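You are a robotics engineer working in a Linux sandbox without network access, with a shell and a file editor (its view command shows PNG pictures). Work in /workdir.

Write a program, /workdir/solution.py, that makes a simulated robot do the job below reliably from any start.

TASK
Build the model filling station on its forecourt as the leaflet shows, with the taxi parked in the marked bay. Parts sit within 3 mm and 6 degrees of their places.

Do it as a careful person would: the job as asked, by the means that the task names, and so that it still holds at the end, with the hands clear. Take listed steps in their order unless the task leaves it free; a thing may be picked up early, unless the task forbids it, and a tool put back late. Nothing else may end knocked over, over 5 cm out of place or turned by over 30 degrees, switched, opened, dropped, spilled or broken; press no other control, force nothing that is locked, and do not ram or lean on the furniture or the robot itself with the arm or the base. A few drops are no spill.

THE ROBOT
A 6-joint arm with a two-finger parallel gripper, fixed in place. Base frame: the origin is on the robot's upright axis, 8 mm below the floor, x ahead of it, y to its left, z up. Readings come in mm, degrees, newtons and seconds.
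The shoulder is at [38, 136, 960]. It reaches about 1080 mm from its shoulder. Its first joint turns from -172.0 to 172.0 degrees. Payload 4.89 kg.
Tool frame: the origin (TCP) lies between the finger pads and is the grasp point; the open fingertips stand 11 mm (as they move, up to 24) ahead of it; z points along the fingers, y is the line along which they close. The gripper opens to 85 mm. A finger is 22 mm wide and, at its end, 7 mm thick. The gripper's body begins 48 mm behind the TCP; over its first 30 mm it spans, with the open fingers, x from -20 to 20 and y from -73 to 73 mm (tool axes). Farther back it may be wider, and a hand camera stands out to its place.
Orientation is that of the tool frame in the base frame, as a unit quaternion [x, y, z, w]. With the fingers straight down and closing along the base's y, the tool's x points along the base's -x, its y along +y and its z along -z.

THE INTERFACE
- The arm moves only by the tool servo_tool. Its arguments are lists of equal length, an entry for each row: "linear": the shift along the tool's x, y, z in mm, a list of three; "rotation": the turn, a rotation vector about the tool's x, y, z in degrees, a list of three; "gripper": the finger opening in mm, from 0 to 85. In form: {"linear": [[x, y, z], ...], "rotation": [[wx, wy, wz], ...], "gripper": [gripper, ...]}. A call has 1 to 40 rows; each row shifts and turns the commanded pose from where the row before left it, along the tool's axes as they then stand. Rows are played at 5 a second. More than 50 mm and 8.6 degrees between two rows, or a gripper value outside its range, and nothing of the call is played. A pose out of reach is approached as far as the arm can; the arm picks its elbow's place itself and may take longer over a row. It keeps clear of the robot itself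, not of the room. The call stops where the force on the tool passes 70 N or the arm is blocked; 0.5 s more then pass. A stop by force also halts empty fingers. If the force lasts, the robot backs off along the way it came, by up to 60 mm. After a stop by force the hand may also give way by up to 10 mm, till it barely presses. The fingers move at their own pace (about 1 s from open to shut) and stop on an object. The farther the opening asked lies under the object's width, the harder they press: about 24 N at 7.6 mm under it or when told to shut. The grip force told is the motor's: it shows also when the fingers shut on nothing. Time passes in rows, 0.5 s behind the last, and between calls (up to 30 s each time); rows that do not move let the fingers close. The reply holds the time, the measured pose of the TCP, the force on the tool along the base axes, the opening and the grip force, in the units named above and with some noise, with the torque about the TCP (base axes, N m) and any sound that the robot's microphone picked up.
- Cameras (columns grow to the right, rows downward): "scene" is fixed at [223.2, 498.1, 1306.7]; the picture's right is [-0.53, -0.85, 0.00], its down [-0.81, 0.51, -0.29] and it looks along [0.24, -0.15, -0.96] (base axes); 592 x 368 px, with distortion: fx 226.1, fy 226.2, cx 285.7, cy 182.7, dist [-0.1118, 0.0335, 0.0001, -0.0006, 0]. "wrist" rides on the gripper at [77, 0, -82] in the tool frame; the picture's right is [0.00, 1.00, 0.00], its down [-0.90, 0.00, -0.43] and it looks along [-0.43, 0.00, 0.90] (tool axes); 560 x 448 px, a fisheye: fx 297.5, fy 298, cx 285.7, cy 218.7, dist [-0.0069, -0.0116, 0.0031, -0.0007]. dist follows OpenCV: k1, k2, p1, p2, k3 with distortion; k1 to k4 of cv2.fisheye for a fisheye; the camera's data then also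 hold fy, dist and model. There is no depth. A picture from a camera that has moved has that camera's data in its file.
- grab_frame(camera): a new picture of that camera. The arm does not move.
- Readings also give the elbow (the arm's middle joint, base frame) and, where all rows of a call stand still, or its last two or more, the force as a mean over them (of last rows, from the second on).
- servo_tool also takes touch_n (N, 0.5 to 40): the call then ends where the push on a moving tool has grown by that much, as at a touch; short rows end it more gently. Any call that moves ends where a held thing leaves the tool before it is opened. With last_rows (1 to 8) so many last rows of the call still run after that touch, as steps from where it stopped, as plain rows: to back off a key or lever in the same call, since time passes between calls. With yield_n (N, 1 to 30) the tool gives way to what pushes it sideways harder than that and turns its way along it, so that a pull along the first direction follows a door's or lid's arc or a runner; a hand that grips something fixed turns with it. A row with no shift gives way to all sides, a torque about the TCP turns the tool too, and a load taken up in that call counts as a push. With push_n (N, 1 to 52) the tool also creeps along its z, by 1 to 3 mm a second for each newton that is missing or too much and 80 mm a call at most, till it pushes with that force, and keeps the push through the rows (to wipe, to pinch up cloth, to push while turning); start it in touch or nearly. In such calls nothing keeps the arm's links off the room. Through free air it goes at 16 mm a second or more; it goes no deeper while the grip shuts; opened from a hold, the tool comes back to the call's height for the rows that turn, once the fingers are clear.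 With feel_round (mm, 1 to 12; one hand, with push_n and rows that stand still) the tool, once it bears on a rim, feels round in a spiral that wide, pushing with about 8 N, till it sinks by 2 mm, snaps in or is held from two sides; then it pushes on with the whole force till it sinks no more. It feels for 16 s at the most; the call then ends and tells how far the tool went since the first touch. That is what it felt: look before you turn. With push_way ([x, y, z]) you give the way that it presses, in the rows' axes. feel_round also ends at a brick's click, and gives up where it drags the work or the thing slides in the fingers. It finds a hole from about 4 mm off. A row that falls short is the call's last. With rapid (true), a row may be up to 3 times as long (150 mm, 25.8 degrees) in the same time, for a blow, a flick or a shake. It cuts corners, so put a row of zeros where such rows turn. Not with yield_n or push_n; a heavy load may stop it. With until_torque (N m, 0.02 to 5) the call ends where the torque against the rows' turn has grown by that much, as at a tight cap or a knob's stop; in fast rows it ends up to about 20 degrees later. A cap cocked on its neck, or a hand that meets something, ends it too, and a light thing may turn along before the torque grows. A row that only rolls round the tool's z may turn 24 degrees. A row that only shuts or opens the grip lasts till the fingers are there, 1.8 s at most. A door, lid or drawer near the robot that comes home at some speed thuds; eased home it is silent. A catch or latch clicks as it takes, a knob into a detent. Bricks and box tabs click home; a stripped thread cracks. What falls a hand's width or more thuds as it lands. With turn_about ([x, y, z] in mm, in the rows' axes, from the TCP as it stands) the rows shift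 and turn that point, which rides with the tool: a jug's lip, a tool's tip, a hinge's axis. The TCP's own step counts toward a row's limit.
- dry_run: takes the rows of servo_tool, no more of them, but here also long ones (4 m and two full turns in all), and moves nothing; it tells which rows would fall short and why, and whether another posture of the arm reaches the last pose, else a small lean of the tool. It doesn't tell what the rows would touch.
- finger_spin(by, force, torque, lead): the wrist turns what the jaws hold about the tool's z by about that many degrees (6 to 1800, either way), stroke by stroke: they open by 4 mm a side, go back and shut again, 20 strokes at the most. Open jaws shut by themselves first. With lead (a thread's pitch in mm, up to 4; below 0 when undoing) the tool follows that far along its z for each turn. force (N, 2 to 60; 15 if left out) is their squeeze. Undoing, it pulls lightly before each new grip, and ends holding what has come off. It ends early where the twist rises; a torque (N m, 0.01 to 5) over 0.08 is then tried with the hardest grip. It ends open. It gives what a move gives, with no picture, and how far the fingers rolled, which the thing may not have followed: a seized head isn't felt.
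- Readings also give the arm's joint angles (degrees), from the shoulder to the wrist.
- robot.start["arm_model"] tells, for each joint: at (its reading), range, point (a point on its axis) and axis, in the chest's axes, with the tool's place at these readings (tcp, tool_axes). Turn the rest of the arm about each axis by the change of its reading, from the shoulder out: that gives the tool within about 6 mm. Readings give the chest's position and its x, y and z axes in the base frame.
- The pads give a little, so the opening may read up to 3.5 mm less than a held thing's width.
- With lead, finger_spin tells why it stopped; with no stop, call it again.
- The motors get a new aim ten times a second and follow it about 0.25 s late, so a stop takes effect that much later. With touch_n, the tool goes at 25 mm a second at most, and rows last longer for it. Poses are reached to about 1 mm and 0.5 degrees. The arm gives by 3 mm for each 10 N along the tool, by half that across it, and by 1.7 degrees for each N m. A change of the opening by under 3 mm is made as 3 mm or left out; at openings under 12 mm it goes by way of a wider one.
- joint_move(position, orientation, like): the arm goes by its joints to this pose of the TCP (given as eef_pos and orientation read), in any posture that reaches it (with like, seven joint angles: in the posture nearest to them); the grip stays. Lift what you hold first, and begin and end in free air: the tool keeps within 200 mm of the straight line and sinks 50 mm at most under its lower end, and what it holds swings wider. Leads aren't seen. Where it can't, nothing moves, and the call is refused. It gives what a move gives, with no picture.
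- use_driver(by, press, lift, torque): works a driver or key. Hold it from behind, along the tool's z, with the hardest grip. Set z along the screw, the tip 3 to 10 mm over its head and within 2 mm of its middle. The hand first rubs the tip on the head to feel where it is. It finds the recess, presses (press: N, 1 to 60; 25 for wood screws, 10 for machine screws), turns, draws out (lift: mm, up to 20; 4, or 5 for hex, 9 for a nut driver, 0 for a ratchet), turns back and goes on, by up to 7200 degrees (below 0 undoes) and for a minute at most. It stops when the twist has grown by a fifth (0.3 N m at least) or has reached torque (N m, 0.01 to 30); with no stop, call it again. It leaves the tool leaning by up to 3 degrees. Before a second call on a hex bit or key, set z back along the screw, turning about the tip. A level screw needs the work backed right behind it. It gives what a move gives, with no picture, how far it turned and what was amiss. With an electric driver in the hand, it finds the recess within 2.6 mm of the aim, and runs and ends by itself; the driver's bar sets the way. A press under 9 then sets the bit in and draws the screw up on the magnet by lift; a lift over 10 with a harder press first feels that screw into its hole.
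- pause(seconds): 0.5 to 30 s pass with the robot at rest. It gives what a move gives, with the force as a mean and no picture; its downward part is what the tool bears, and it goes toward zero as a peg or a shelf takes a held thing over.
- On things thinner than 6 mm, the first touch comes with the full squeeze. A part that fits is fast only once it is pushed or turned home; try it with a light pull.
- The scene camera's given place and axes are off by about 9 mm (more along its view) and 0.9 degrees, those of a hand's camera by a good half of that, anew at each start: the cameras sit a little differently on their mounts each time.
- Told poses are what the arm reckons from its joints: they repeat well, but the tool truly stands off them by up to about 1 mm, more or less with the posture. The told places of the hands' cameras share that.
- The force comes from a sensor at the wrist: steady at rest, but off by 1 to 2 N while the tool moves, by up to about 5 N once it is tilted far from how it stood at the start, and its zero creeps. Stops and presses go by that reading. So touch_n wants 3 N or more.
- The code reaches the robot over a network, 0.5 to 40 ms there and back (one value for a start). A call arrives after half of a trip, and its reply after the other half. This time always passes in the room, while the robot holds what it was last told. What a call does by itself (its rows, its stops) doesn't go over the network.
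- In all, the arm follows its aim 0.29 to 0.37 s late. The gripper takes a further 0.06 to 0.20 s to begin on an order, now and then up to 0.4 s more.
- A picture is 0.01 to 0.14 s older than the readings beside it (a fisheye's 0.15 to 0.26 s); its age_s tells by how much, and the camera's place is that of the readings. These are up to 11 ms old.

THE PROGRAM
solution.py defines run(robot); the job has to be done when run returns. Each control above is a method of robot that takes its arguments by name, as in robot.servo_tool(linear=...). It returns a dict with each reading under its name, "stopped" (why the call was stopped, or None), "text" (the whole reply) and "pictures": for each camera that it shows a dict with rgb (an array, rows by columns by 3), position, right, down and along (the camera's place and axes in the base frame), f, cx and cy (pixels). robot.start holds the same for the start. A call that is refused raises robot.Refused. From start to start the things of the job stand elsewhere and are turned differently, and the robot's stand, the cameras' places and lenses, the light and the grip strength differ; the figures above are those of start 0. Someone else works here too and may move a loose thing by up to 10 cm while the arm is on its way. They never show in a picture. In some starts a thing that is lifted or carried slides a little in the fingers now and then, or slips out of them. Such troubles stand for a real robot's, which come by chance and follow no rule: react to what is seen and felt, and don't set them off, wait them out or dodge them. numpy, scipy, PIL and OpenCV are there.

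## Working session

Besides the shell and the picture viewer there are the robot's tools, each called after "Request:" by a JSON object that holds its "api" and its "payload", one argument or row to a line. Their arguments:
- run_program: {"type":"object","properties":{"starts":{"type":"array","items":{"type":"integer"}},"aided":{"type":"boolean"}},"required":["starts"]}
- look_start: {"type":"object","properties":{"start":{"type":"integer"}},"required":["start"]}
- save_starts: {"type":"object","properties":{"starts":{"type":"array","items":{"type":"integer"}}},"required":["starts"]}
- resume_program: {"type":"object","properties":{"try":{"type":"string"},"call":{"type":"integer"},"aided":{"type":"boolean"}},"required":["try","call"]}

Start 0 reads:
t: 0.0
eef_pos: [409.7, 193.4, 1037.6]
orientation: [-0.001, 1.0, 0.0, 0.0]
contact_force: [0.0, 0.0, 0.0]
torque: [0.0, 0.0, 0.0]
opening: 85.3
finger_force: 0.0
joint angles: [9.4, -14.2, 0.0, 117.8, 103.6, 90.0, 9.3]
elbow: [-44.1, -9.9, 1371.9]
chest position: [0.1, 0.1, 960.1]
chest axes: [[1.0, 0.0, 0.0], [0.0, 1.0, 0.0], [0.0, 0.0, 1.0]]
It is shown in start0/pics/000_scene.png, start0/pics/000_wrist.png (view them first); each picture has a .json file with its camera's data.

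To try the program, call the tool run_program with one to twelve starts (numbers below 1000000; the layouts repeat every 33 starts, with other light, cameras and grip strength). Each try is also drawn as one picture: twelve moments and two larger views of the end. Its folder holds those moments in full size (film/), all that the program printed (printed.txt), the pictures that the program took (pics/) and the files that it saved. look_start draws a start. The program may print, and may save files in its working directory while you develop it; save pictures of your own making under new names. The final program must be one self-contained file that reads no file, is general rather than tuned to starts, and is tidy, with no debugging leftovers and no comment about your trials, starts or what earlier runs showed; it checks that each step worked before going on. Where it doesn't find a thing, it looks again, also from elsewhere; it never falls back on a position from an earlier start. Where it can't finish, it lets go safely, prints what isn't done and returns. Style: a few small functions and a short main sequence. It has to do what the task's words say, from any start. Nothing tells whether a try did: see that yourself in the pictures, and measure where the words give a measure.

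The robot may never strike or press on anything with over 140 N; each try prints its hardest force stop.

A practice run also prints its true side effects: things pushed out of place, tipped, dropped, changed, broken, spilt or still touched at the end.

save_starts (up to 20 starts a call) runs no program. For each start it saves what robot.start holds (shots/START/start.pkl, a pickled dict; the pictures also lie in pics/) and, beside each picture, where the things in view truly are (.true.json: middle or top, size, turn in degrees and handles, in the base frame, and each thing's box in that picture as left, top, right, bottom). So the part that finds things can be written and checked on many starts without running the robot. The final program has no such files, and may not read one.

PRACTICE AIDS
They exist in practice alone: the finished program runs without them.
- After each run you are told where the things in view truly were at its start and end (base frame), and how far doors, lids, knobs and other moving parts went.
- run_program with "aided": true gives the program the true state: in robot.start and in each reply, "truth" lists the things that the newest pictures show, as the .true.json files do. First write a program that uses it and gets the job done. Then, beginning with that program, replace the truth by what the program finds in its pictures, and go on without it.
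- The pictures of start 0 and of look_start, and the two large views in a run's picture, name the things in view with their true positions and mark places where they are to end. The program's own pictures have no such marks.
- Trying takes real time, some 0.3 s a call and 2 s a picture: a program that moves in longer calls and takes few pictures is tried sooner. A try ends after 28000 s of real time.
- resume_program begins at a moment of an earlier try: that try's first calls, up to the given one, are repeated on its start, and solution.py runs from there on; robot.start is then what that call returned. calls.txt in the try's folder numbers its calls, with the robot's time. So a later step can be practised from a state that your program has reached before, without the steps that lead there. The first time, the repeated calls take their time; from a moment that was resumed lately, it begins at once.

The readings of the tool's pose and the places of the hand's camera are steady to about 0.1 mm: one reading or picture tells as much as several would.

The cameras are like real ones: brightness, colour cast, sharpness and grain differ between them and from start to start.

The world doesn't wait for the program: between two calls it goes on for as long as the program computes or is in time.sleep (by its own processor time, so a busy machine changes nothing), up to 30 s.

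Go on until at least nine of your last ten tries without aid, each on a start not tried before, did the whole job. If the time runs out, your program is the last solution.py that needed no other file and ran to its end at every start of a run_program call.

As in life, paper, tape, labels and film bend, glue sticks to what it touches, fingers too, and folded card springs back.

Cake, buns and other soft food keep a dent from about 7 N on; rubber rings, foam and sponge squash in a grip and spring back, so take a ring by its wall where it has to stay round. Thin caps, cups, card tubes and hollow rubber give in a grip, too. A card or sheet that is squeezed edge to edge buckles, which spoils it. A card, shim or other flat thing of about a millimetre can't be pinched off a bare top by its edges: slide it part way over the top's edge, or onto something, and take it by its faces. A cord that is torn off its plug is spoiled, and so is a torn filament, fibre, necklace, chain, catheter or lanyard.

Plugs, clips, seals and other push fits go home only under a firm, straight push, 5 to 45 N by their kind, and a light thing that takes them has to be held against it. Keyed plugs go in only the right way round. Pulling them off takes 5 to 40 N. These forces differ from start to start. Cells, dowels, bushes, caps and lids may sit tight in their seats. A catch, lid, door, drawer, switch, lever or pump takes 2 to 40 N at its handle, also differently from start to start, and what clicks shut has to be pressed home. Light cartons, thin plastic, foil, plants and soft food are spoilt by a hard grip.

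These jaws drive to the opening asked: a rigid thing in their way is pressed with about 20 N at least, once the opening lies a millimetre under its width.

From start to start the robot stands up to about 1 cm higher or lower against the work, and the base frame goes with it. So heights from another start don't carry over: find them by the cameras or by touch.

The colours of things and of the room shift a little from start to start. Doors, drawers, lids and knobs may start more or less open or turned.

```bash
cd /workdir; ls -laR . | head -50; cat start0/pics/*.json; nproc; free -g; python3 -c "import cv2, scipy, numpy; print(cv2.__version__, scipy.__version__, numpy.__version__)"
```

```text
.:
total 16
drwxr-xr-x  4 agent agent 4096 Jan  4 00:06 .
drwxr-xr-x 22 root  root  4096 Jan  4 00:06 ..
drwxr-xr-x  2 agent agent 4096 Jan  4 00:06 pics
drwxr-xr-x  3 agent agent 4096 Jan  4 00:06 start0

./pics:
total 8
drwxr-xr-x 2 agent agent 4096 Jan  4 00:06 .
drwxr-xr-x 4 agent agent 4096 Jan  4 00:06 ..

./start0:
total 12
drwxr-xr-x 3 agent agent 4096 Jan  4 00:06 .
drwxr-xr-x 4 agent agent 4096 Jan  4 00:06 ..
drwxr-xr-x 2 agent agent 4096 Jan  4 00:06 pics

./start0/pics:
total 772
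drwxr-xr-x 2 agent agent   4096 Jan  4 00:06 .
drwxr-xr-x 3 agent agent   4096 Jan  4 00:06 ..
-rw-r--r-- 1 agent agent    276 Jan  1  1970 000_scene.json
-rw-r--r-- 1 agent agent 370904 Jan  1  1970 000_scene.png
-rw-r--r-- 1 agent agent    272 Jan  1  1970 000_wrist.json
-rw-r--r-- 1 agent agent 401183 Jan  1  1970 000_wrist.png
{"position": [223.2, 498.1, 1306.7], "right": [-0.5341, -0.8454, 0.0], "down": [-0.8093, 0.5112, -0.2894], "along": [0.2446, -0.1545, -0.9572], "f": 226.1, "cx": 285.7, "cy": 182.7, "fy": 226.2, "dist": [-0.1118, 0.0335, 0.0001, -0.0006, 0], "model": "radial", "age_s": 0.104}{"position": [332.9, 193.6, 1118.5], "right": [-0.0016, 1.0, -0.0006], "down": [0.9029, 0.0017, 0.4298], "along": [0.4298, 0.0002, -0.9029], "f": 297.5, "cx": 285.7, "cy": 218.7, "fy": 298.0, "dist": [-0.0069, -0.0116, 0.0031, -0.0007], "model": "fisheye", "age_s": 0.188}2
               total        used        free      shared  buff/cache   available
Mem:               3           0           3           0           0           3
Swap:              0           0           0
4.12.0 1.16.1 2.3.5
```

View /workdir/start0/pics/000_scene.png

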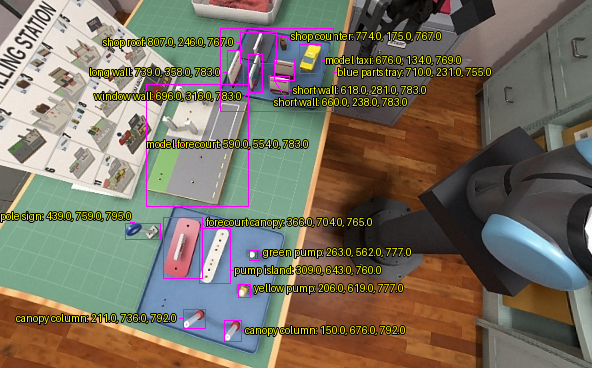

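View /workdir/start0/pics/000_wrist.png

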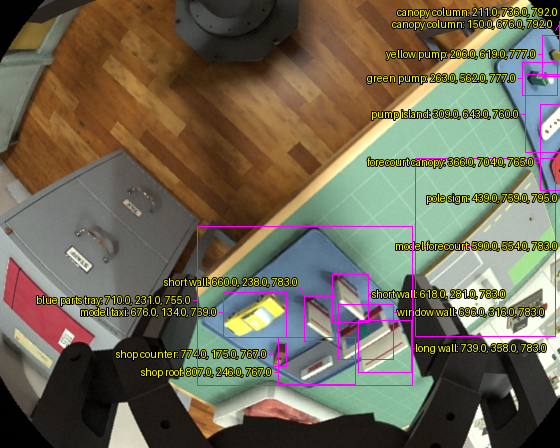

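Request:
{"api": "save_starts", "payload": {
  "starts": [0,1,2,3,4,5,6,7,8,9,10,11,12,13,14,15]
}}

```text
shots/0: start.pkl, pics/000_scene.true.json, pics/000_wrist.true.json
shots/1: start.pkl, pics/000_scene.true.json, pics/000_wrist.true.json
shots/2: start.pkl, pics/000_scene.true.json, pics/000_wrist.true.json
shots/3: start.pkl, pics/000_scene.true.json, pics/000_wrist.true.json
shots/4: start.pkl, pics/000_scene.true.json, pics/000_wrist.true.json
shots/5: start.pkl, pics/000_scene.true.json, pics/000_wrist.true.json
shots/6: start.pkl, pics/000_scene.true.json, pics/000_wrist.true.json
shots/7: start.pkl, pics/000_scene.true.json, pics/000_wrist.true.json
shots/8: start.pkl, pics/000_scene.true.json, pics/000_wrist.true.json
shots/9: start.pkl, pics/000_scene.true.json, pics/000_wrist.true.json
shots/10: start.pkl, pics/000_scene.true.json, pics/000_wrist.true.json
shots/11: start.pkl, pics/000_scene.true.json, pics/000_wrist.true.json
shots/12: start.pkl, pics/000_scene.true.json, pics/000_wrist.true.json
shots/13: start.pkl, pics/000_scene.true.json, pics/000_wrist.true.json
shots/14: start.pkl, pics/000_scene.true.json, pics/000_wrist.true.json
shots/15: start.pkl, pics/000_scene.true.json, pics/000_wrist.true.json
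```

Request:
{"api": "look_start", "payload": {
  "start": 1
}}

```text
t: 0.0
eef_pos: [348.8, 276.5, 1033.1]
orientation: [0.0, 1.0, 0.0, -0.001]
contact_force: [0.0, 0.0, 0.0]
torque: [0.0, 0.0, 0.0]
opening: 85.1
finger_force: 0.0
joint angles: [24.2, -14.0, 0.0, 118.4, 104.3, 90.0, 24.1]
elbow: [-37.1, -36.0, 1371.9]
chest position: [-0.1, -0.0, 960.1]
chest axes: [[1.0, 0.0, 0.0], [0.0, 1.0, 0.0], [0.0, 0.0, 1.0]]
pictures: runs/002_start1/pics/000_scene.png, runs/002_start1/pics/000_wrist.png
```

```bash
cd /workdir; ls -R shots/0; python3 -c "
import json,pickle
d=json.load(open('shots/0/pics/000_scene.true.json'))
print(type(d))
if isinstance(d,dict):
    for k,v in d.items(): print(k,v)
else:
    for t in d: print(t)
s=pickle.load(open('shots/0/start.pkl','rb'))
for k,v in s.items():
    if k!='pictures': print(k,v)
for c,p in s['pictures'].items():
    print(c,{k:(v if k!='rgb' else v.shape) for k,v in p.items()})
"
```

```text
shots/0:
pics
start.pkl

shots/0/pics:
000_scene.json
000_scene.png
000_scene.true.json
000_wrist.json
000_wrist.png
000_wrist.true.json
<class 'dict'>
time_s 0.0
things [{'name': 'model forecourt', 'centre': [590.0, 554.0, 783.0], 'size': [300.0, 200.0, 70.0], 'yaw': -43.0, 'tilt': 0, 'foot_top_z': [748.0, 818.0], 'box': [146, 84, 248, 206]}, {'name': 'shop counter', 'centre': [774.0, 175.0, 767.0], 'size': [40.0, 14.0, 31.0], 'yaw': 165.0, 'tilt': 0, 'foot_top_z': [752.0, 783.0], 'box': [279, 36, 287, 51]}, {'name': 'long wall', 'centre': [739.0, 358.0, 783.0], 'size': [89.0, 5.0, 62.0], 'yaw': -45.0, 'tilt': 0, 'foot_top_z': [752.0, 814.0], 'box': [227, 50, 243, 89]}, {'name': 'window wall', 'centre': [696.0, 316.0, 783.0], 'size': [89.0, 5.0, 62.0], 'yaw': -45.0, 'tilt': 0, 'foot_top_z': [752.0, 814.0], 'box': [248, 54, 262, 92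]}, {'name': 'short wall', 'centre': [618.0, 281.0, 783.0], 'size': [5.0, 55.0, 62.0], 'yaw': -45.0, 'tilt': 0, 'foot_top_z': [752.0, 814.0], 'box': [269, 76, 289, 95]}, {'name': 'short wall', 'centre': [660.0, 238.0, 783.0], 'size': [5.0, 55.0, 62.0], 'yaw': -45.0, 'tilt': 0, 'foot_top_z': [752.0, 814.0], 'box': [274, 59, 294, 80]}, {'name': 'shop roof', 'centre': [807.0, 246.0, 767.0], 'size': [120.0, 86.0, 30.0], 'yaw': -45.0, 'tilt': 0, 'foot_top_z': [752.0, 782.0], 'box': [240, 32, 276, 63]}, {'name': 'pump island', 'centre': [309.0, 643.0, 760.0], 'size': [128.0, 30.0, 16.0], 'yaw': -49.0, 'tilt': 0, 'foot_top_z': [752.0, 768.0], 'box': [199, 228, 230, 283]}, {'name': 'green pump', 'centre': [263.0, 562.0, 777.0], 'size': [20.0, 14.0, 50.0], 'yaw': -33.0, 'tilt': 0, 'foot_top_z': [752.0, 802.0], 'box': [249, 250, 259, 260]}, {'name': 'yellow pump', 'centre': [206.0, 619.0, 777.0], 'size': [20.0, 14.0, 50.0], 'yaw': -53.0, 'tilt': 0, 'foot_top_z': [752.0, 802.0], 'box': [238, 284, 250, 297]}, {'name': 'canopy column', 'centre': [211.0, 736.0, 792.0], 'size': [20.0, 20.0, 80.0], 'yaw': -45.0, 'tilt': 0, 'foot_top_z': [752.0, 832.0], 'box': [183, 309, 205, 328]}, {'name': 'canopy column', 'centre': [150.0, 676.0, 792.0], 'size': [20.0, 20.0, 80.0], 'yaw': -45.0, 'tilt': 0, 'foot_top_z': [752.0, 832.0], 'box': [224, 320, 241, 341]}, {'name': 'forecourt canopy', 'centre': [366.0, 704.0, 765.0], 'size': [136.0, 60.0, 26.0], 'yaw': -42.0, 'tilt': 0, 'foot_top_z': [752.0, 778.0], 'box': [163, 217, 202, 278]}, {'name': 'pole sign', 'centre': [439.0, 759.0, 795.0], 'size': [34.0, 20.0, 94.0], 'yaw': 106.0, 'tilt': 0, 'foot_top_z': [748.0, 842.0], 'box': [125, 223, 160, 239]}, {'name': 'model taxi', 'centre': [676.0, 134.0, 769.0], 'size': [105.0, 40.0, 35.0], 'yaw': -51.0, 'tilt':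 0, 'foot_top_z': [752.0, 787.0], 'box': [299, 44, 321, 73]}, {'name': 'blue parts tray', 'centre': [710.0, 231.0, 755.0], 'size': [270.0, 290.0, 14.0], 'yaw': -45.0, 'tilt': 0, 'foot_top_z': [748.0, 762.0], 'box': [220, 28, 333, 111]}]
stopped None
text t: 0.0
eef_pos: [409.7, 193.4, 1037.6]
orientation: [-0.001, 1.0, 0.0, 0.0]
contact_force: [0.0, 0.0, 0.0]
torque: [0.0, 0.0, 0.0]
opening: 85.3
finger_force: 0.0
joint angles: [9.4, -14.2, 0.0, 117.8, 103.6, 90.0, 9.3]
elbow: [-44.1, -9.9, 1371.9]
chest position: [0.1, 0.1, 960.1]
chest axes: [[1.0, 0.0, 0.0], [0.0, 1.0, 0.0], [0.0, 0.0, 1.0]]
t 0.0
eef_pos [409.7, 193.4, 1037.6]
orientation [-0.001, 1.0, 0.0, 0.0]
contact_force [0.0, 0.0, 0.0]
torque [0.0, 0.0, 0.0]
opening 85.3
finger_force 0.0
joint angles [9.4, -14.2, 0.0, 117.8, 103.6, 90.0, 9.3]
elbow [-44.1, -9.9, 1371.9]
chest position [0.1, 0.1, 960.1]
chest axes [[1.0, 0.0, 0.0], [0.0, 1.0, 0.0], [0.0, 0.0, 1.0]]
arm_model {'at': [9.36, -14.21, 0.0, 117.84, 103.6, 90.01, 9.29], 'range': [[-170.0, 170.0], [-95.0, 112.0], [0.0, 0.0], [2.0, 164.0], [-66.0, 273.0], [-170.0, 170.0], [-175.0, 175.0]], 'point': [[60.0, 0.0, 0.0], [37.6, 136.2, 0.0], [37.6, 136.2, 0.0], [-44.1, -10.0, 412.0], [331.8, 51.9, 319.6], [311.2, 177.2, 319.6], [409.8, 193.4, 219.5]], 'axis': [[0.0, 0.0, 1.0], [-0.1626, 0.9867, 0.0], [0.0, 0.0, 0.0], [-0.1626, 0.9867, 0.0], [0.1626, -0.9867, 0.0], [-0.9867, -0.1626, 0.0007], [-0.0007, -0.0002, -1.0]], 'slides': [False, False, False, False, False, False, False], 'tcp': [409.7, 193.4, 77.5], 'tool_axes': [[-1.0, -0.0011, 0.0007], [-0.0011, 1.0, -0.0002], [-0.0007, -0.0002, -1.0]]}
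scene {'position': array([ 223.2,  498.1, 1306.7]), 'right': array([-0.5341, -0.8454,  0.    ]), 'down': array([-0.8093,  0.5112, -0.2894]), 'along': array([ 0.2446, -0.1545, -0.9572]), 'f': 226.1, 'cx': 285.7, 'cy': 182.7, 'fy': 226.2, 'dist': array([-1.118e-01,  3.350e-02,  1.000e-04, -6.000e-04,  0.000e+00]), 'model': 'radial', 'age_s': 0.104, 'rgb': (368, 592, 3)}
wrist {'position': array([ 332.9,  193.6, 1118.5]), 'right': array([-1.6e-03,  1.0e+00, -6.0e-04]), 'down': array([0.9029, 0.0017, 0.4298]), 'along': array([ 4.298e-01,  2.000e-04, -9.029e-01]), 'f': 297.5, 'cx': 285.7, 'cy': 218.7, 'fy': 298.0, 'dist': array([-0.0069, -0.0116,  0.0031, -0.0007]), 'model': 'fisheye', 'age_s': 0.188, 'rgb': (448, 560, 3)}
```

View /workdir/runs/002_start1/pics/000_scene.png

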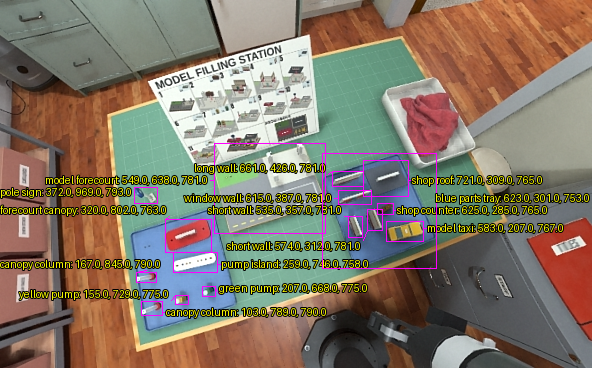

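```bash
cd /workdir; mkdir -p dev; cat > dev/mont.py <<'E'
import pickle,cv2,numpy as np,json
ims=[]
for s in range(12):
    d=pickle.load(open(f'shots/{s}/start.pkl','rb'))
    ims.append(d['pictures']['scene']['rgb'][:,:,::-1])
m=np.vstack([np.hstack(ims[i*3:i*3+3]) for i in range(4)])
cv2.imwrite('dev/m.png',m)
for s in range(16):
    d=pickle.load(open(f'shots/{s}/start.pkl','rb'))
    T=json.load(open(f'shots/{s}/pics/000_scene.true.json'))['things']
    F=[t for t in T if t['name']=='model forecourt'][0]
    a=np.radians(F['yaw']);R=np.array([[np.cos(a),np.sin(a)],[-np.sin(a),np.cos(a)]])
    p=d['pictures']['scene'];w=d['pictures']['wrist']
    print(s,F['centre'],F['yaw'],'eef',d['eef_pos'],'cam',p['position'],p['f'],p['rgb'].shape,'w',w['f'],w['cx'],w['cy'],w['position']-d['eef_pos'])
    if s<8:
      for t in T[1:]:
        print('    ',t['name'],np.round(R@(np.array(t['centre'][:2])-F['centre'][:2])),t['yaw']-F['yaw'],t['size'],np.array(t['foot_top_z'])-F['foot_top_z'][0])
E
python3 dev/mont.py
```

```text
0 [590.0, 554.0, 783.0] -43.0 eef [409.7, 193.4, 1037.6] cam [ 223.2  498.1 1306.7] 226.1 (368, 592, 3) w 297.5 285.7 218.7 [-76.8   0.2  80.9]
     shop counter [ 393. -152.] 208.0 [40.0, 14.0, 31.0] [ 4. 35.]
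     long wall [243. -42.] -2.0 [89.0, 5.0, 62.0] [ 4. 66.]
     window wall [ 240. -102.] -2.0 [89.0, 5.0, 62.0] [ 4. 66.]
     short wall [ 207. -181.] -2.0 [5.0, 55.0, 62.0] [ 4. 66.]
     short wall [ 267. -183.] -2.0 [5.0, 55.0, 62.0] [ 4. 66.]
     shop roof [369. -77.] -2.0 [120.0, 86.0, 30.0] [ 4. 34.]
     pump island [-266. -127.] -6.0 [128.0, 30.0, 16.0] [ 4. 20.]
     green pump [-245. -217.] 10.0 [20.0, 14.0, 50.0] [ 4. 54.]
     yellow pump [-325. -214.] -10.0 [20.0, 14.0, 50.0] [ 4. 54.]
     canopy column [-401. -125.] -2.0 [20.0, 20.0, 80.0] [ 4. 84.]
     canopy column [-405. -211.] -2.0 [20.0, 20.0, 80.0] [ 4. 84.]
     forecourt canopy [-266.  -43.] 1.0 [136.0, 60.0, 26.0] [ 4. 30.]
     pole sign [-250.   47.] 149.0 [34.0, 20.0, 94.0] [ 0. 94.]
     model taxi [ 349. -249.] -8.0 [105.0, 40.0, 35.0] [ 4. 39.]
     blue parts tray [ 308. -154.] -2.0 [270.0, 290.0, 14.0] [ 0. 14.]
1 [549.0, 638.0, 781.0] -49.0 eef [348.8, 276.5, 1033.1] cam [ 403.2  501.5 1464.6] 240.9 (368, 592, 3) w 297.5 285.7 218.7 [-76.8   0.4  81.1]
     shop counter [ 316. -174.] 190.0 [40.0, 14.0, 31.0] [ 4. 35.]
     long wall [233. -55.] 0.0 [89.0, 5.0, 62.0] [ 4. 66.]
     window wall [ 233. -115.] 0.0 [89.0, 5.0, 62.0] [ 4. 66.]
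     short wall [ 203. -195.] 0.0 [5.0, 55.0, 62.0] [ 4. 66.]
     short wall [ 262. -195.] 0.0 [5.0, 55.0, 62.0] [ 4. 66.]
     shop roof [361. -86.] 0.0 [120.0, 86.0, 30.0] [ 4. 34.]
     pump island [-272. -148.] -4.0 [128.0, 30.0, 16.0] [ 4. 20.]
     green pump [-247. -238.] 12.0 [20.0, 14.0, 50.0] [ 4. 54.]
     yellow pump [-327. -238.] -8.0 [20.0, 14.0, 50.0] [ 4. 54.]
     canopy column [-407. -152.] 0.0 [20.0, 20.0, 80.0] [ 4. 84.]
     canopy column [-407. -238.] 0.0 [20.0, 20.0, 80.0] [ 4. 84.]
     forecourt canopy [-274.  -65.] 3.0 [136.0, 60.0, 26.0] [ 4. 30.]
     pole sign [-366.   84.] 111.0 [34.0, 20.0, 94.0] [ 0. 94.]
     model taxi [ 348. -257.] -6.0 [105.0, 40.0, 35.0] [ 4. 39.]
     blue parts tray [ 303. -165.] 0.0 [270.0, 290.0, 14.0] [ 0. 14.]
2 [588.0, 614.0, 783.0] -43.0 eef [419.9, 215.2, 998.7] cam [  55.7  504.2 1469. ] 261.0 (368, 592, 3) w 297.5 285.7 218.7 [-76.9   0.5  81.1]
     shop counter [ 334. -186.] 11.0 [40.0, 14.0, 31.0] [ 4. 35.]
     long wall [249. -45.] 0.0 [89.0, 5.0, 62.0] [ 4. 66.]
     window wall [ 248. -105.] 0.0 [89.0, 5.0, 62.0] [ 4. 66.]
     short wall [ 219. -186.] 0.0 [5.0, 55.0, 62.0] [ 4. 66.]
     short wall [ 279. -186.] 0.0 [5.0, 55.0, 62.0] [ 4. 66.]
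     shop roof [377. -75.] 0.0 [120.0, 86.0, 30.0] [ 4. 34.]
     pump island [-260. -137.] -5.0 [128.0, 30.0, 16.0] [ 4. 20.]
     green pump [-236. -227.] 11.0 [20.0, 14.0, 50.0] [ 4. 55.]
     yellow pump [-316. -227.] -9.0 [20.0, 14.0, 50.0] [ 4. 55.]
     canopy column [-395. -140.] -1.0 [20.0, 20.0, 80.0] [ 4. 84.]
     canopy column [-396. -225.] -1.0 [20.0, 20.0, 80.0] [ 4. 84.]
     forecourt canopy [-242.   64.] 3.0 [136.0, 60.0, 26.0] [ 0. 26.]
     pole sign [-354.   38.] -120.0 [34.0, 20.0, 94.0] [ 0. 94.]
     model taxi [ 364. -247.] -6.0 [105.0, 40.0, 35.0] [ 4. 39.]
     blue parts tray [ 319. -155.] 0.0 [270.0, 290.0, 14.0] [ 0. 14.]
3 [676.0, 564.0, 768.0] -51.0 eef [554.4, 83.9, 1003.2] cam [ 226.3  498.4 1293.4] 257.0 (368, 592, 3) w 297.5 285.7 218.7 [-76.9   0.5  81.1]
     shop counter [ 393. -177.] -102.0 [40.0, 14.0, 31.0] [ 4. 35.]
     long wall [241. -46.] 0.0 [89.0, 5.0, 62.0] [ 4. 66.]
     window wall [ 240. -106.] 0.0 [89.0, 5.0, 62.0] [ 4. 66.]
     short wall [ 210. -186.] 0.0 [5.0, 55.0, 62.0] [ 4. 66.]
     short wall [ 270. -186.] 0.0 [5.0, 55.0, 62.0] [ 4. 66.]
     shop roof [368. -76.] 0.0 [120.0, 86.0, 30.0] [ 4. 34.]
     pump island [-276. -160.] -6.0 [128.0, 30.0, 16.0] [ 4. 20.]
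     green pump [-254. -251.] 10.0 [20.0, 14.0, 50.0] [ 4. 54.]
     yellow pump [-334. -248.] -10.0 [20.0, 14.0, 50.0] [ 4. 54.]
     canopy column [-411. -160.] -2.0 [20.0, 20.0, 80.0] [ 4. 84.]
     canopy column [-414. -245.] -2.0 [20.0, 20.0, 80.0] [ 4. 84.]
     forecourt canopy [-310.   95.] -24.0 [136.0, 60.0, 26.0] [ 0. 26.]
     pole sign [-379. -119.] 71.0 [34.0, 20.0, 94.0] [ 4. 98.]
     model taxi [ 355. -248.] -6.0 [105.0, 40.0, 35.0] [ 4. 39.]
     blue parts tray [ 310. -156.] 0.0 [270.0, 290.0, 14.0] [ 0. 14.]
4 [638.0, 533.0, 766.0] -49.0 eef [333.4, 434.8, 1014.5] cam [ 224.5 -493.1 1451.9] 290.1 (368, 592, 3) w 297.5 285.7 218.7 [-76.6   0.3  81.2]
     shop counter [ 324. -187.] 118.0 [40.0, 14.0, 31.0] [ 4. 35.]
     long wall [246. -56.] -3.0 [89.0, 5.0, 62.0] [ 4. 66.]
     window wall [ 242. -116.] -3.0 [89.0, 5.0, 62.0] [ 4. 66.]
     short wall [ 209. -195.] -3.0 [5.0, 55.0, 62.0] [ 4. 66.]
     short wall [ 268. -197.] -3.0 [5.0, 55.0, 62.0] [ 4. 66.]
     shop roof [ 368. -110.] -3.0 [120.0, 86.0, 30.0] [ 4. 34.]
     pump island [-277. -150.] 1.0 [128.0, 30.0, 16.0] [ 4. 20.]
     green pump [-245. -238.] 17.0 [20.0, 14.0, 50.0] [ 4. 54.]
     yellow pump [-325. -245.] -3.0 [20.0, 14.0, 50.0] [ 4. 54.]
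     canopy column [-412. -166.] 5.0 [20.0, 20.0, 80.0] [ 4. 84.]
     canopy column [-405. -251.] 5.0 [20.0, 20.0, 80.0] [ 4. 84.]
     forecourt canopy [-287.  -68.] 8.0 [136.0, 60.0, 26.0] [ 4. 30.]
     pole sign [-314.    4.] 101.0 [34.0, 20.0, 94.0] [ 0. 94.]
     model taxi [ 378. -231.] 83.0 [105.0, 40.0, 35.0] [ 4. 39.]
     blue parts tray [-322. -159.] 5.0 [270.0, 290.0, 14.0] [ 0. 14.]
5 [615.0, 544.0, 769.0] -47.0 eef [490.7, 287.9, 1042.7] cam [ 407.8 -640.2 1303. ] 259.9 (368, 592, 3) w 297.5 285.7 218.7 [-76.8   0.4  81.2]
     shop counter [ 297. -191.] 82.0 [40.0, 14.0, 31.0] [ 4. 35.]
     long wall [250. -61.] -3.0 [89.0, 5.0, 62.0] [ 4. 66.]
     window wall [ 246. -120.] -3.0 [89.0, 5.0, 62.0] [ 4. 66.]
     short wall [ 211. -199.] -3.0 [5.0, 55.0, 62.0] [ 4. 66.]
     short wall [ 271. -202.] -3.0 [5.0, 55.0, 62.0] [ 4. 66.]
     shop roof [376. -98.] -3.0 [120.0, 86.0, 30.0] [ 4. 34.]
     pump island [-285. -147.] -11.0 [128.0, 30.0, 16.0] [ 4. 20.]
     green pump [-271. -239.] 5.0 [20.0, 14.0, 50.0] [ 4. 55.]
     yellow pump [-351. -230.] -15.0 [20.0, 14.0, 50.0] [ 4. 55.]
     canopy column [-420. -136.] -7.0 [20.0, 20.0, 80.0] [ 4. 84.]
     canopy column [-430. -221.] -7.0 [20.0, 20.0, 80.0] [ 4. 84.]
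     forecourt canopy [-368.   97.] -31.0 [136.0, 60.0, 26.0] [ 0. 26.]
     pole sign [-231.   58.] -26.0 [34.0, 20.0, 94.0] [ 0. 94.]
     model taxi [ 365. -264.] -67.0 [105.0, 40.0, 35.0] [ 4. 39.]
     blue parts tray [ 313. -174.] -3.0 [270.0, 290.0, 14.0] [ 0. 14.]
6 [556.0, 667.0, 780.0] -40.0 eef [176.7, 499.2, 1063.1] cam [ 220.3  645.4 1304. ] 226.1 (368, 592, 3) w 297.5 285.7 218.7 [-76.7   0.6  81.2]
     shop counter [ 295. -182.] 83.0 [40.0, 14.0, 31.0] [ 4. 35.]
     long wall [241. -39.] -3.0 [89.0, 5.0, 62.0] [ 4. 66.]
     window wall [238. -99.] -3.0 [89.0, 5.0, 62.0] [ 4. 66.]
     short wall [ 205. -177.] -3.0 [5.0, 55.0, 62.0] [ 4. 66.]
     short wall [ 265. -180.] -3.0 [5.0, 55.0, 62.0] [ 4. 66.]
     shop roof [368. -75.] -3.0 [120.0, 86.0, 30.0] [ 4. 34.]
     pump island [-268. -132.] -4.0 [128.0, 30.0, 16.0] [ 4. 20.]
     green pump [-244. -223.] 12.0 [20.0, 14.0, 50.0] [ 4. 54.]
     yellow pump [-324. -222.] -8.0 [20.0, 14.0, 50.0] [ 4. 54.]
     canopy column [-402. -137.] 0.0 [20.0, 20.0, 80.0] [ 4. 84.]
     canopy column [-403. -221.] 0.0 [20.0, 20.0, 80.0] [ 4. 84.]
     forecourt canopy [-271.  -49.] 3.0 [136.0, 60.0, 26.0] [ 4. 30.]
     pole sign [-312.   84.] -9.0 [34.0, 20.0, 94.0] [ 0. 94.]
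     model taxi [ 348. -246.] -9.0 [105.0, 40.0, 35.0] [ 4. 39.]
     blue parts tray [-313. -137.] 0.0 [270.0, 290.0, 14.0] [ 0. 14.]
7 [630.0, 675.0, 775.0] -48.0 eef [-16.9, 526.1, 1033.8] cam [ 398.9  499.8 1457.9] 226.1 (368, 592, 3) w 297.5 285.7 218.7 [-77.    0.7  81. ]
     shop counter [ 321. -174.] -116.0 [40.0, 14.0, 31.0] [ 4. 35.]
     long wall [237. -55.] 0.0 [89.0, 5.0, 62.0] [ 4. 66.]
     window wall [ 237. -115.] 0.0 [89.0, 5.0, 62.0] [ 4. 66.]
     short wall [ 207. -194.] 0.0 [5.0, 55.0, 62.0] [ 4. 66.]
     short wall [ 267. -195.] 0.0 [5.0, 55.0, 62.0] [ 4. 66.]
     shop roof [365. -85.] 0.0 [120.0, 86.0, 30.0] [ 4. 34.]
     pump island [-266. -148.] -4.0 [128.0, 30.0, 16.0] [ 4. 20.]
     green pump [-242. -239.] 12.0 [20.0, 14.0, 50.0] [ 4. 54.]
     yellow pump [-322. -238.] -8.0 [20.0, 14.0, 50.0] [ 4. 54.]
     canopy column [-401. -153.] 0.0 [20.0, 20.0, 80.0] [ 4. 84.]
     canopy column [-401. -238.] 0.0 [20.0, 20.0, 80.0] [ 4. 84.]
     forecourt canopy [-268.  -65.] 3.0 [136.0, 60.0, 26.0] [ 4. 30.]
     pole sign [-285.   54.] 104.0 [34.0, 20.0, 94.0] [ 0. 94.]
     model taxi [ 353. -257.] -6.0 [105.0, 40.0, 35.0] [ 4. 39.]
8 [554.0, 690.0, 777.0] -43.0 eef [195.2, 437.6, 1090.5] cam [ 398.5 -640.5 1464.5] 336.9 (368, 592, 3) w 297.5 285.7 218.7 [-77.    0.4  81.2]
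9 [709.0, 471.0, 772.0] -44.0 eef [490.9, 254.6, 1030.2] cam [  57.4  644.6 1299.4] 325.5 (368, 592, 3) w 297.5 285.7 218.7 [-76.9   0.3  81.1]
10 [613.0, 681.0, 777.0] -53.0 eef [331.5, 347.9, 1087.9] cam [ 399.3  646.3 1460.6] 273.7 (368, 592, 3) w 297.5 285.7 218.7 [-76.9   0.6  81.3]
11 [737.0, 589.0, 769.0] -50.0 eef [63.2, 581.4, 1007.0] cam [ 399.5 -488.6 1299.3] 317.5 (368, 592, 3) w 297.5 285.7 218.7 [-76.9   0.5  81. ]
12 [661.0, 637.0, 774.0] -46.0 eef [409.1, 254.8, 1056.5] cam [ 218.2 -639.3 1303.4] 350.1 (368, 592, 3) w 297.5 285.7 218.7 [-76.9   0.3  81. ]
13 [575.0, 652.0, 778.0] -44.0 eef [342.6, 491.5, 1016.8] cam [ 398.6  498.  1462.3] 226.1 (368, 592, 3) w 297.5 285.7 218.7 [-76.6   0.6  81.5]
14 [656.0, 652.0, 767.0] -44.0 eef [231.7, 582.1, 1076.3] cam [ 405.5 -489.2 1458.9] 312.1 (368, 592, 3) w 297.5 285.7 218.7 [-76.6   0.6  81. ]
15 [643.0, 655.0, 773.0] -45.0 eef [594.7, 65.9, 1000.2] cam [  58.4  651.5 1459.4] 256.4 (368, 592, 3) w 297.5 285.7 218.7 [-76.8   0.7  81.1]
```

View /workdir/dev/m.png

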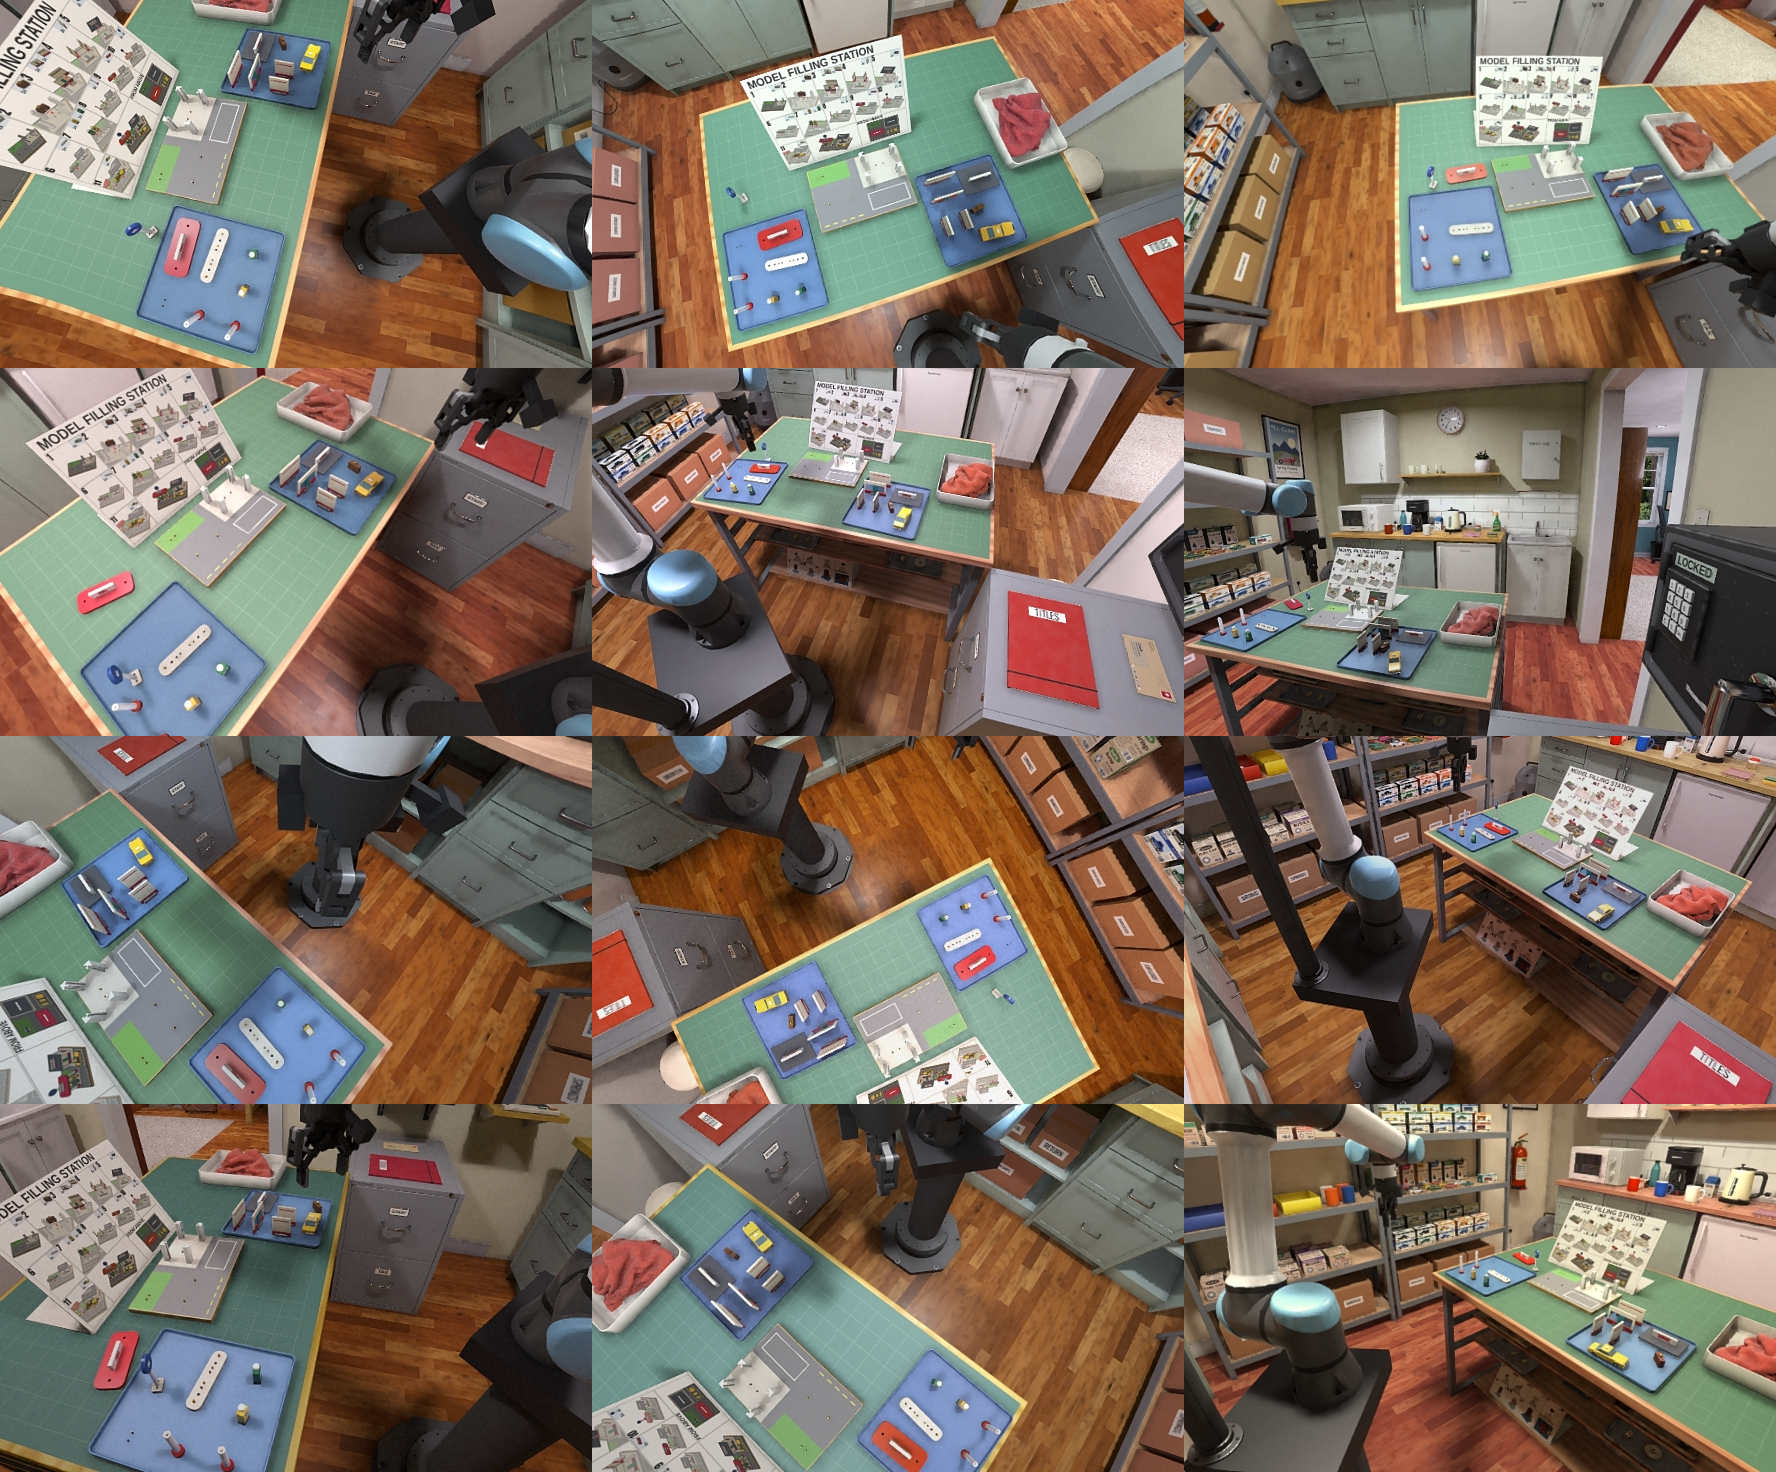

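```bash
cd /workdir; cat > dev/base.py <<'E'
import numpy as np, cv2, pickle
from scipy.spatial.transform import Rotation as Rot
CAM_P=np.array([77.,0,-82]); 
CAM_R=np.array([[0,1,0],[-0.903,0,-0.43],[-0.43,0,0.903]]).T
def down(yaw):
    return Rot.from_euler('z',yaw,degrees=True).as_matrix()@np.diag([-1.,1,-1])
class Arm:
    def __init__(s,robot):
        s.r=robot; s.last=robot.start; s.g=85.; s.n=0; s.shots=[]
    @property
    def p(s): return np.array(s.last['eef_pos'],float)
    @property
    def R(s): return Rot.from_quat(s.last['orientation']).as_matrix()
    def go(s,p,R=None,g=None,step=40,**kw):
        R=s.R if R is None else R
        if g is not None: s.g=g
        p0,R0=s.p,s.R
        w=Rot.from_matrix(R0.T@R).as_rotvec(degrees=True); d=np.array(p,float)-p0
        n=int(max(1,np.ceil(np.linalg.norm(d)/step),np.ceil(np.linalg.norm(w)/8)))
        lin=[((R0@Rot.from_rotvec(w*i/n,degrees=True).as_matrix()).T@d/n).tolist() for i in range(n)]
        for i in range(0,n,40):
            m=len(lin[i:i+40])
            s.last=s.r.servo_tool(linear=lin[i:i+40],rotation=[(w/n).tolist()]*m,gripper=[s.g]*m,**kw)
            if s.last['stopped']: print('stopped',s.last['text']); break
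        print('go',np.round(p,1),'err',np.round(s.p-p,2),np.round(Rot.from_matrix(s.R.T@R).as_rotvec(degrees=True),2),s.last['joint angles'],s.last['t'],s.last['contact_force'])
        return s.last
    def look(s,target,dist,yaw,pitch):
        """camera looks at target, heading yaw, pitch degrees off straight down"""
        R=Rot.from_euler('z',yaw,degrees=True).as_matrix()@Rot.from_euler('y',-(pitch-25.46),degrees=True).as_matrix()@np.diag([-1.,1,-1])
        c=np.array(target,float)-dist*(R@CAM_R[:,2])
        s.go(c-R@CAM_P,R)
        return s.snap()
    def snap(s,cam='wrist'):
        r=s.r.grab_frame(camera=cam)
        p=dict(r['pictures'][cam]); p['tcp']=s.p; p['toolR']=s.R; p['truth']=r.get('truth'); p['opening']=s.last['opening']
        s.shots.append(p); return p
    def save(s): pickle.dump(s.shots,open('shots.pkl','wb'))
E
cat > dev/e1.py <<'E'
def run(robot):
    a=Arm(robot)
    print(robot.start.keys())
    T=robot.start['truth']; print(T)
    F=np.array([590,554,748.]); yaw=-43
    Rf=Rot.from_euler('z',yaw,degrees=True).as_matrix()
    W=lambda x,y,z: F+Rf@np.array([x,y,z])
    r=a.go(W(0,-150,300),down(yaw+90)); print(r['text'], r.keys(), r['pictures'].keys())
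    a.snap()
    a.look(W(0,200,150),420,yaw+90,65)
    a.look(W(-100,200,150),400,yaw+90,65)
    a.look(W(100,200,150),400,yaw+90,65)
    a.look(W(0,0,0),300,yaw+90,25)
    a.look(W(0,0,0),300,yaw+90,5)
    a.look(W(308,-154,0),300,yaw+90,25)
    a.look(W(-308,-134,0),300,yaw+90,25)
    a.save()
E
cat dev/base.py dev/e1.py > solution.py
```

```text
(no output)
```

Request:
{"api": "run_program", "payload": {
  "starts": [0],
  "aided": true
}}

```text
start 0: the program ran to its end; ended at 17 s after 16 calls; force stops 0; side effects: none; picture: runs/003_start0/film.png
truly, at the start (base frame, mm): model forecourt middle [590.0, 554.0, 783.0], turned -43.0 degrees; shop counter middle [774.0, 175.0, 767.0], turned 165.0 degrees; long wall middle [739.0, 358.0, 783.0], turned -45.0 degrees; window wall middle [696.0, 316.0, 783.0], turned -45.0 degrees; short wall middle [618.0, 281.0, 783.0], turned -45.0 degrees; short wall middle [660.0, 238.0, 783.0], turned -45.0 degrees; shop roof middle [807.0, 246.0, 767.0], turned -45.0 degrees; pump island middle [309.0, 643.0, 760.0], turned -49.0 degrees; green pump middle [263.0, 562.0, 777.0], turned -33.0 degrees; yellow pump middle [206.0, 619.0, 777.0], turned -53.0 degrees; canopy column middle [211.0, 736.0, 792.0], turned -45.0 degrees; canopy column middle [150.0, 676.0, 792.0], turned -45.0 degrees; forecourt canopy middle [366.0, 704.0, 765.0], turned -42.0 degrees; pole sign middle [439.0, 759.0, 795.0], turned 106.0 degrees; model taxi middle [676.0, 134.0, 769.0], turned -51.0 degrees; blue parts tray middle [710.0, 231.0, 755.0], turned -45.0 degrees
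truly, at the end (base frame, mm): model forecourt middle [590.0, 554.0, 783.0], turned -43.0 degrees; long wall middle [739.0, 358.0, 783.0], turned -45.0 degrees; window wall middle [696.0, 316.0, 783.0], turned -45.0 degrees; short wall middle [618.0, 281.0, 783.0], turned -45.0 degrees; short wall middle [660.0, 238.0, 783.0], turned -45.0 degrees; shop roof middle [807.0, 246.0, 767.0], turned -45.0 degrees; pump island middle [309.0, 643.0, 760.0], turned -49.0 degrees; green pump middle [263.0, 562.0, 777.0], turned -33.0 degrees; yellow pump middle [206.0, 619.0, 777.0], turned -53.0 degrees; canopy column middle [211.0, 736.0, 792.0], turned -45.0 degrees; canopy column middle [150.0, 676.0, 792.0], turned -45.0 degrees; forecourt canopy middle [366.0, 704.0, 765.0], turned -42.0 degrees; pole sign middle [439.0, 759.0, 795.0], turned 106.0 degrees; blue parts tray middle [274.0, 672.0, 755.0], turned -45.0 degrees
t': 0, 'foot_top_z': [752.0, 832.0]}, {'name': 'canopy column', 'centre': [150.0, 676.0, 792.0], 'size': [20.0, 20.0, 80.0], 'yaw': -45.0, 'tilt': 0, 'foot_top_z': [752.0, 832.0]}, {'name': 'forecourt canopy', 'centre': [366.0, 704.0, 765.0], 'size': [136.0, 60.0, 26.0], 'yaw': -42.0, 'tilt': 0, 'foot_top_z': [752.0, 778.0]}, {'name': 'pole sign', 'centre': [439.0, 759.0, 795.0], 'size': [34.0, 20.0, 94.0], 'yaw': 106.0, 'tilt': 0, 'foot_top_z': [748.0, 842.0]}, {'name': 'model taxi', 'centre': [676.0, 134.0, 769.0], 'size': [105.0, 40.0, 35.0], 'yaw': -51.0, 'tilt': 0, 'foot_top_z': [752.0, 787.0]}, {'name': 'blue parts tray', 'centre': [710.0, 231.0, 755.0], 'size': [270.0, 290.0, 14.0], 'yaw': -45.0, 'tilt': 0, 'foot_top_z': [748.0, 762.0]}]
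go [ 487.7  444.3 1048. ] err [ 0.1  0.  -0.5] [-0.11 -0.05 -0.33] [33.6, 16.1, 0.0, 85.5, 101.7, 90.1, -13.2] 2.1 [-0.2, 0.1, -0.5]
t: 2.1
eef_pos: [487.8, 444.3, 1047.5]
orientation: [-0.396, 0.918, -0.001, 0.0]
contact_force: [-0.2, 0.1, -0.5]
torque: [-0.01, -0.03, -0.01]
opening: 85.3
finger_force: 0.0
joint angles: [33.6, 16.1, 0.0, 85.5, 101.7, 90.1, -13.2]
elbow: [154.0, 71.1, 1368.0]
joints allow a turn about the tool's z of: [180.0, -160.0]
chest position: [0.1, 0.1, 960.1]
chest axes: [[1.0, 0.0001, 0.0], [-0.0001, 1.0, 0.0], [0.0, 0.0, 1.0]] dict_keys(['stopped', 'text', 't', 'eef_pos', 'orientation', 'contact_force', 'torque', 'opening', 'finger_force', 'joint angles', 'elbow', "joints allow a turn about the tool's z of", 'chest position', 'chest axes', 'truth', 'pictures']) dict_keys([])
go [ 542.9  503.4 1061.3] err [-0.75 -0.34  0.21] [ 0.41 -0.05  0.32] [31.6, 14.0, 0.0, 104.3, 156.8, 79.9, -12.3] 3.9 [-2.4, 0.2, 0.4]
go [ 482.1  584.9 1052.8] err [0.32 0.8  0.07] [-0.08  0.07 -0.16] [42.6, 18.2, 0.0, 100.5, 158.1, 87.3, -3.3] 5.3 [-1.9, 0.4, 1.6]
go [ 628.3  448.5 1052.8] err [ 0.55 -0.1   0.17] [-0.04 -0.03 -0.17] [22.4, 17.9, 0.0, 100.1, 154.9, 74.6, -19.3] 7.2 [-2.5, 0.6, 1.6]
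go [555.6 517.1 937.3] err [-0.17 -0.68  0.29] [-0.18  0.01  0.18] [35.5, 33.7, 0.0, 76.1, 109.5, 90.3, -11.7] 9.0 [1.0, 0.2, -0.2]
go [601.8 566.7 943.2] err [-0.31  0.84 -0.86] [-0.03  0.23  0.19] [37.5, 61.7, 0.0, 22.1, 63.8, 93.3, -9.0] 10.4 [0.2, 0.4, -0.4]
go [675.8 194.4 937.3] err [-0.7  -0.3   1.69] [ 0.23 -0.07  0.03] [5.6, 24.7, 0.0, 90.1, 114.2, 90.2, -41.4] 13.1 [-0.4, 1.0, 0.4]
go [238.9 629.1 937.3] err [ 1.27  1.67 -2.71] [-0.45 -0.23 -0.08] [62.3, 26.4, 0.0, 88.1, 113.7, 90.2, 15.4] 17.1 [-0.6, 0.5, -0.4]
```

```bash
cd /workdir; ls runs/003_start0 runs/003_start0/pics runs/003_start0/film; cat > dev/show.py <<'E'
import sys,pickle,cv2,numpy as np
S=pickle.load(open(sys.argv[1]+'/shots.pkl','rb'))
idx=eval(sys.argv[2]); k=float(sys.argv[3]) if len(sys.argv)>3 else 1; n=int(sys.argv[4]) if len(sys.argv)>4 else 3
ims=[cv2.resize(S[i]['rgb'][::-1,::-1,::-1],None,fx=k,fy=k,interpolation=cv2.INTER_CUBIC) for i in idx]
n=min(n,len(ims))
while len(ims)%n: ims.append(ims[0]*0)
cv2.imwrite('dev/m.png',np.vstack([np.hstack(ims[i:i+n]) for i in range(0,len(ims),n)]))
E
python3 dev/show.py runs/003_start0 "range(8)" 1 3
```

```text
runs/003_start0:
calls.txt
film
film.png
pics
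printed.txt
shots.pkl
solution.py

runs/003_start0/film:
00_0s.png
01_0s.png
02_5s.png
03_5s.png
04_5s.png
05_10s.png
06_10s.png
07_17s.png
08_17s.png
09_17s.png
10_17s.png
11_17s.png

runs/003_start0/pics:
000_scene.json
000_scene.png
000_wrist.json
000_wrist.png
002_wrist.json
002_wrist.png
004_wrist.json
004_wrist.png
007_wrist.json
007_wrist.png
009_wrist.json
009_wrist.png
011_wrist.json
011_wrist.png
014_wrist.json
014_wrist.png
016_wrist.json
016_wrist.png
019_wrist.json
019_wrist.png
```

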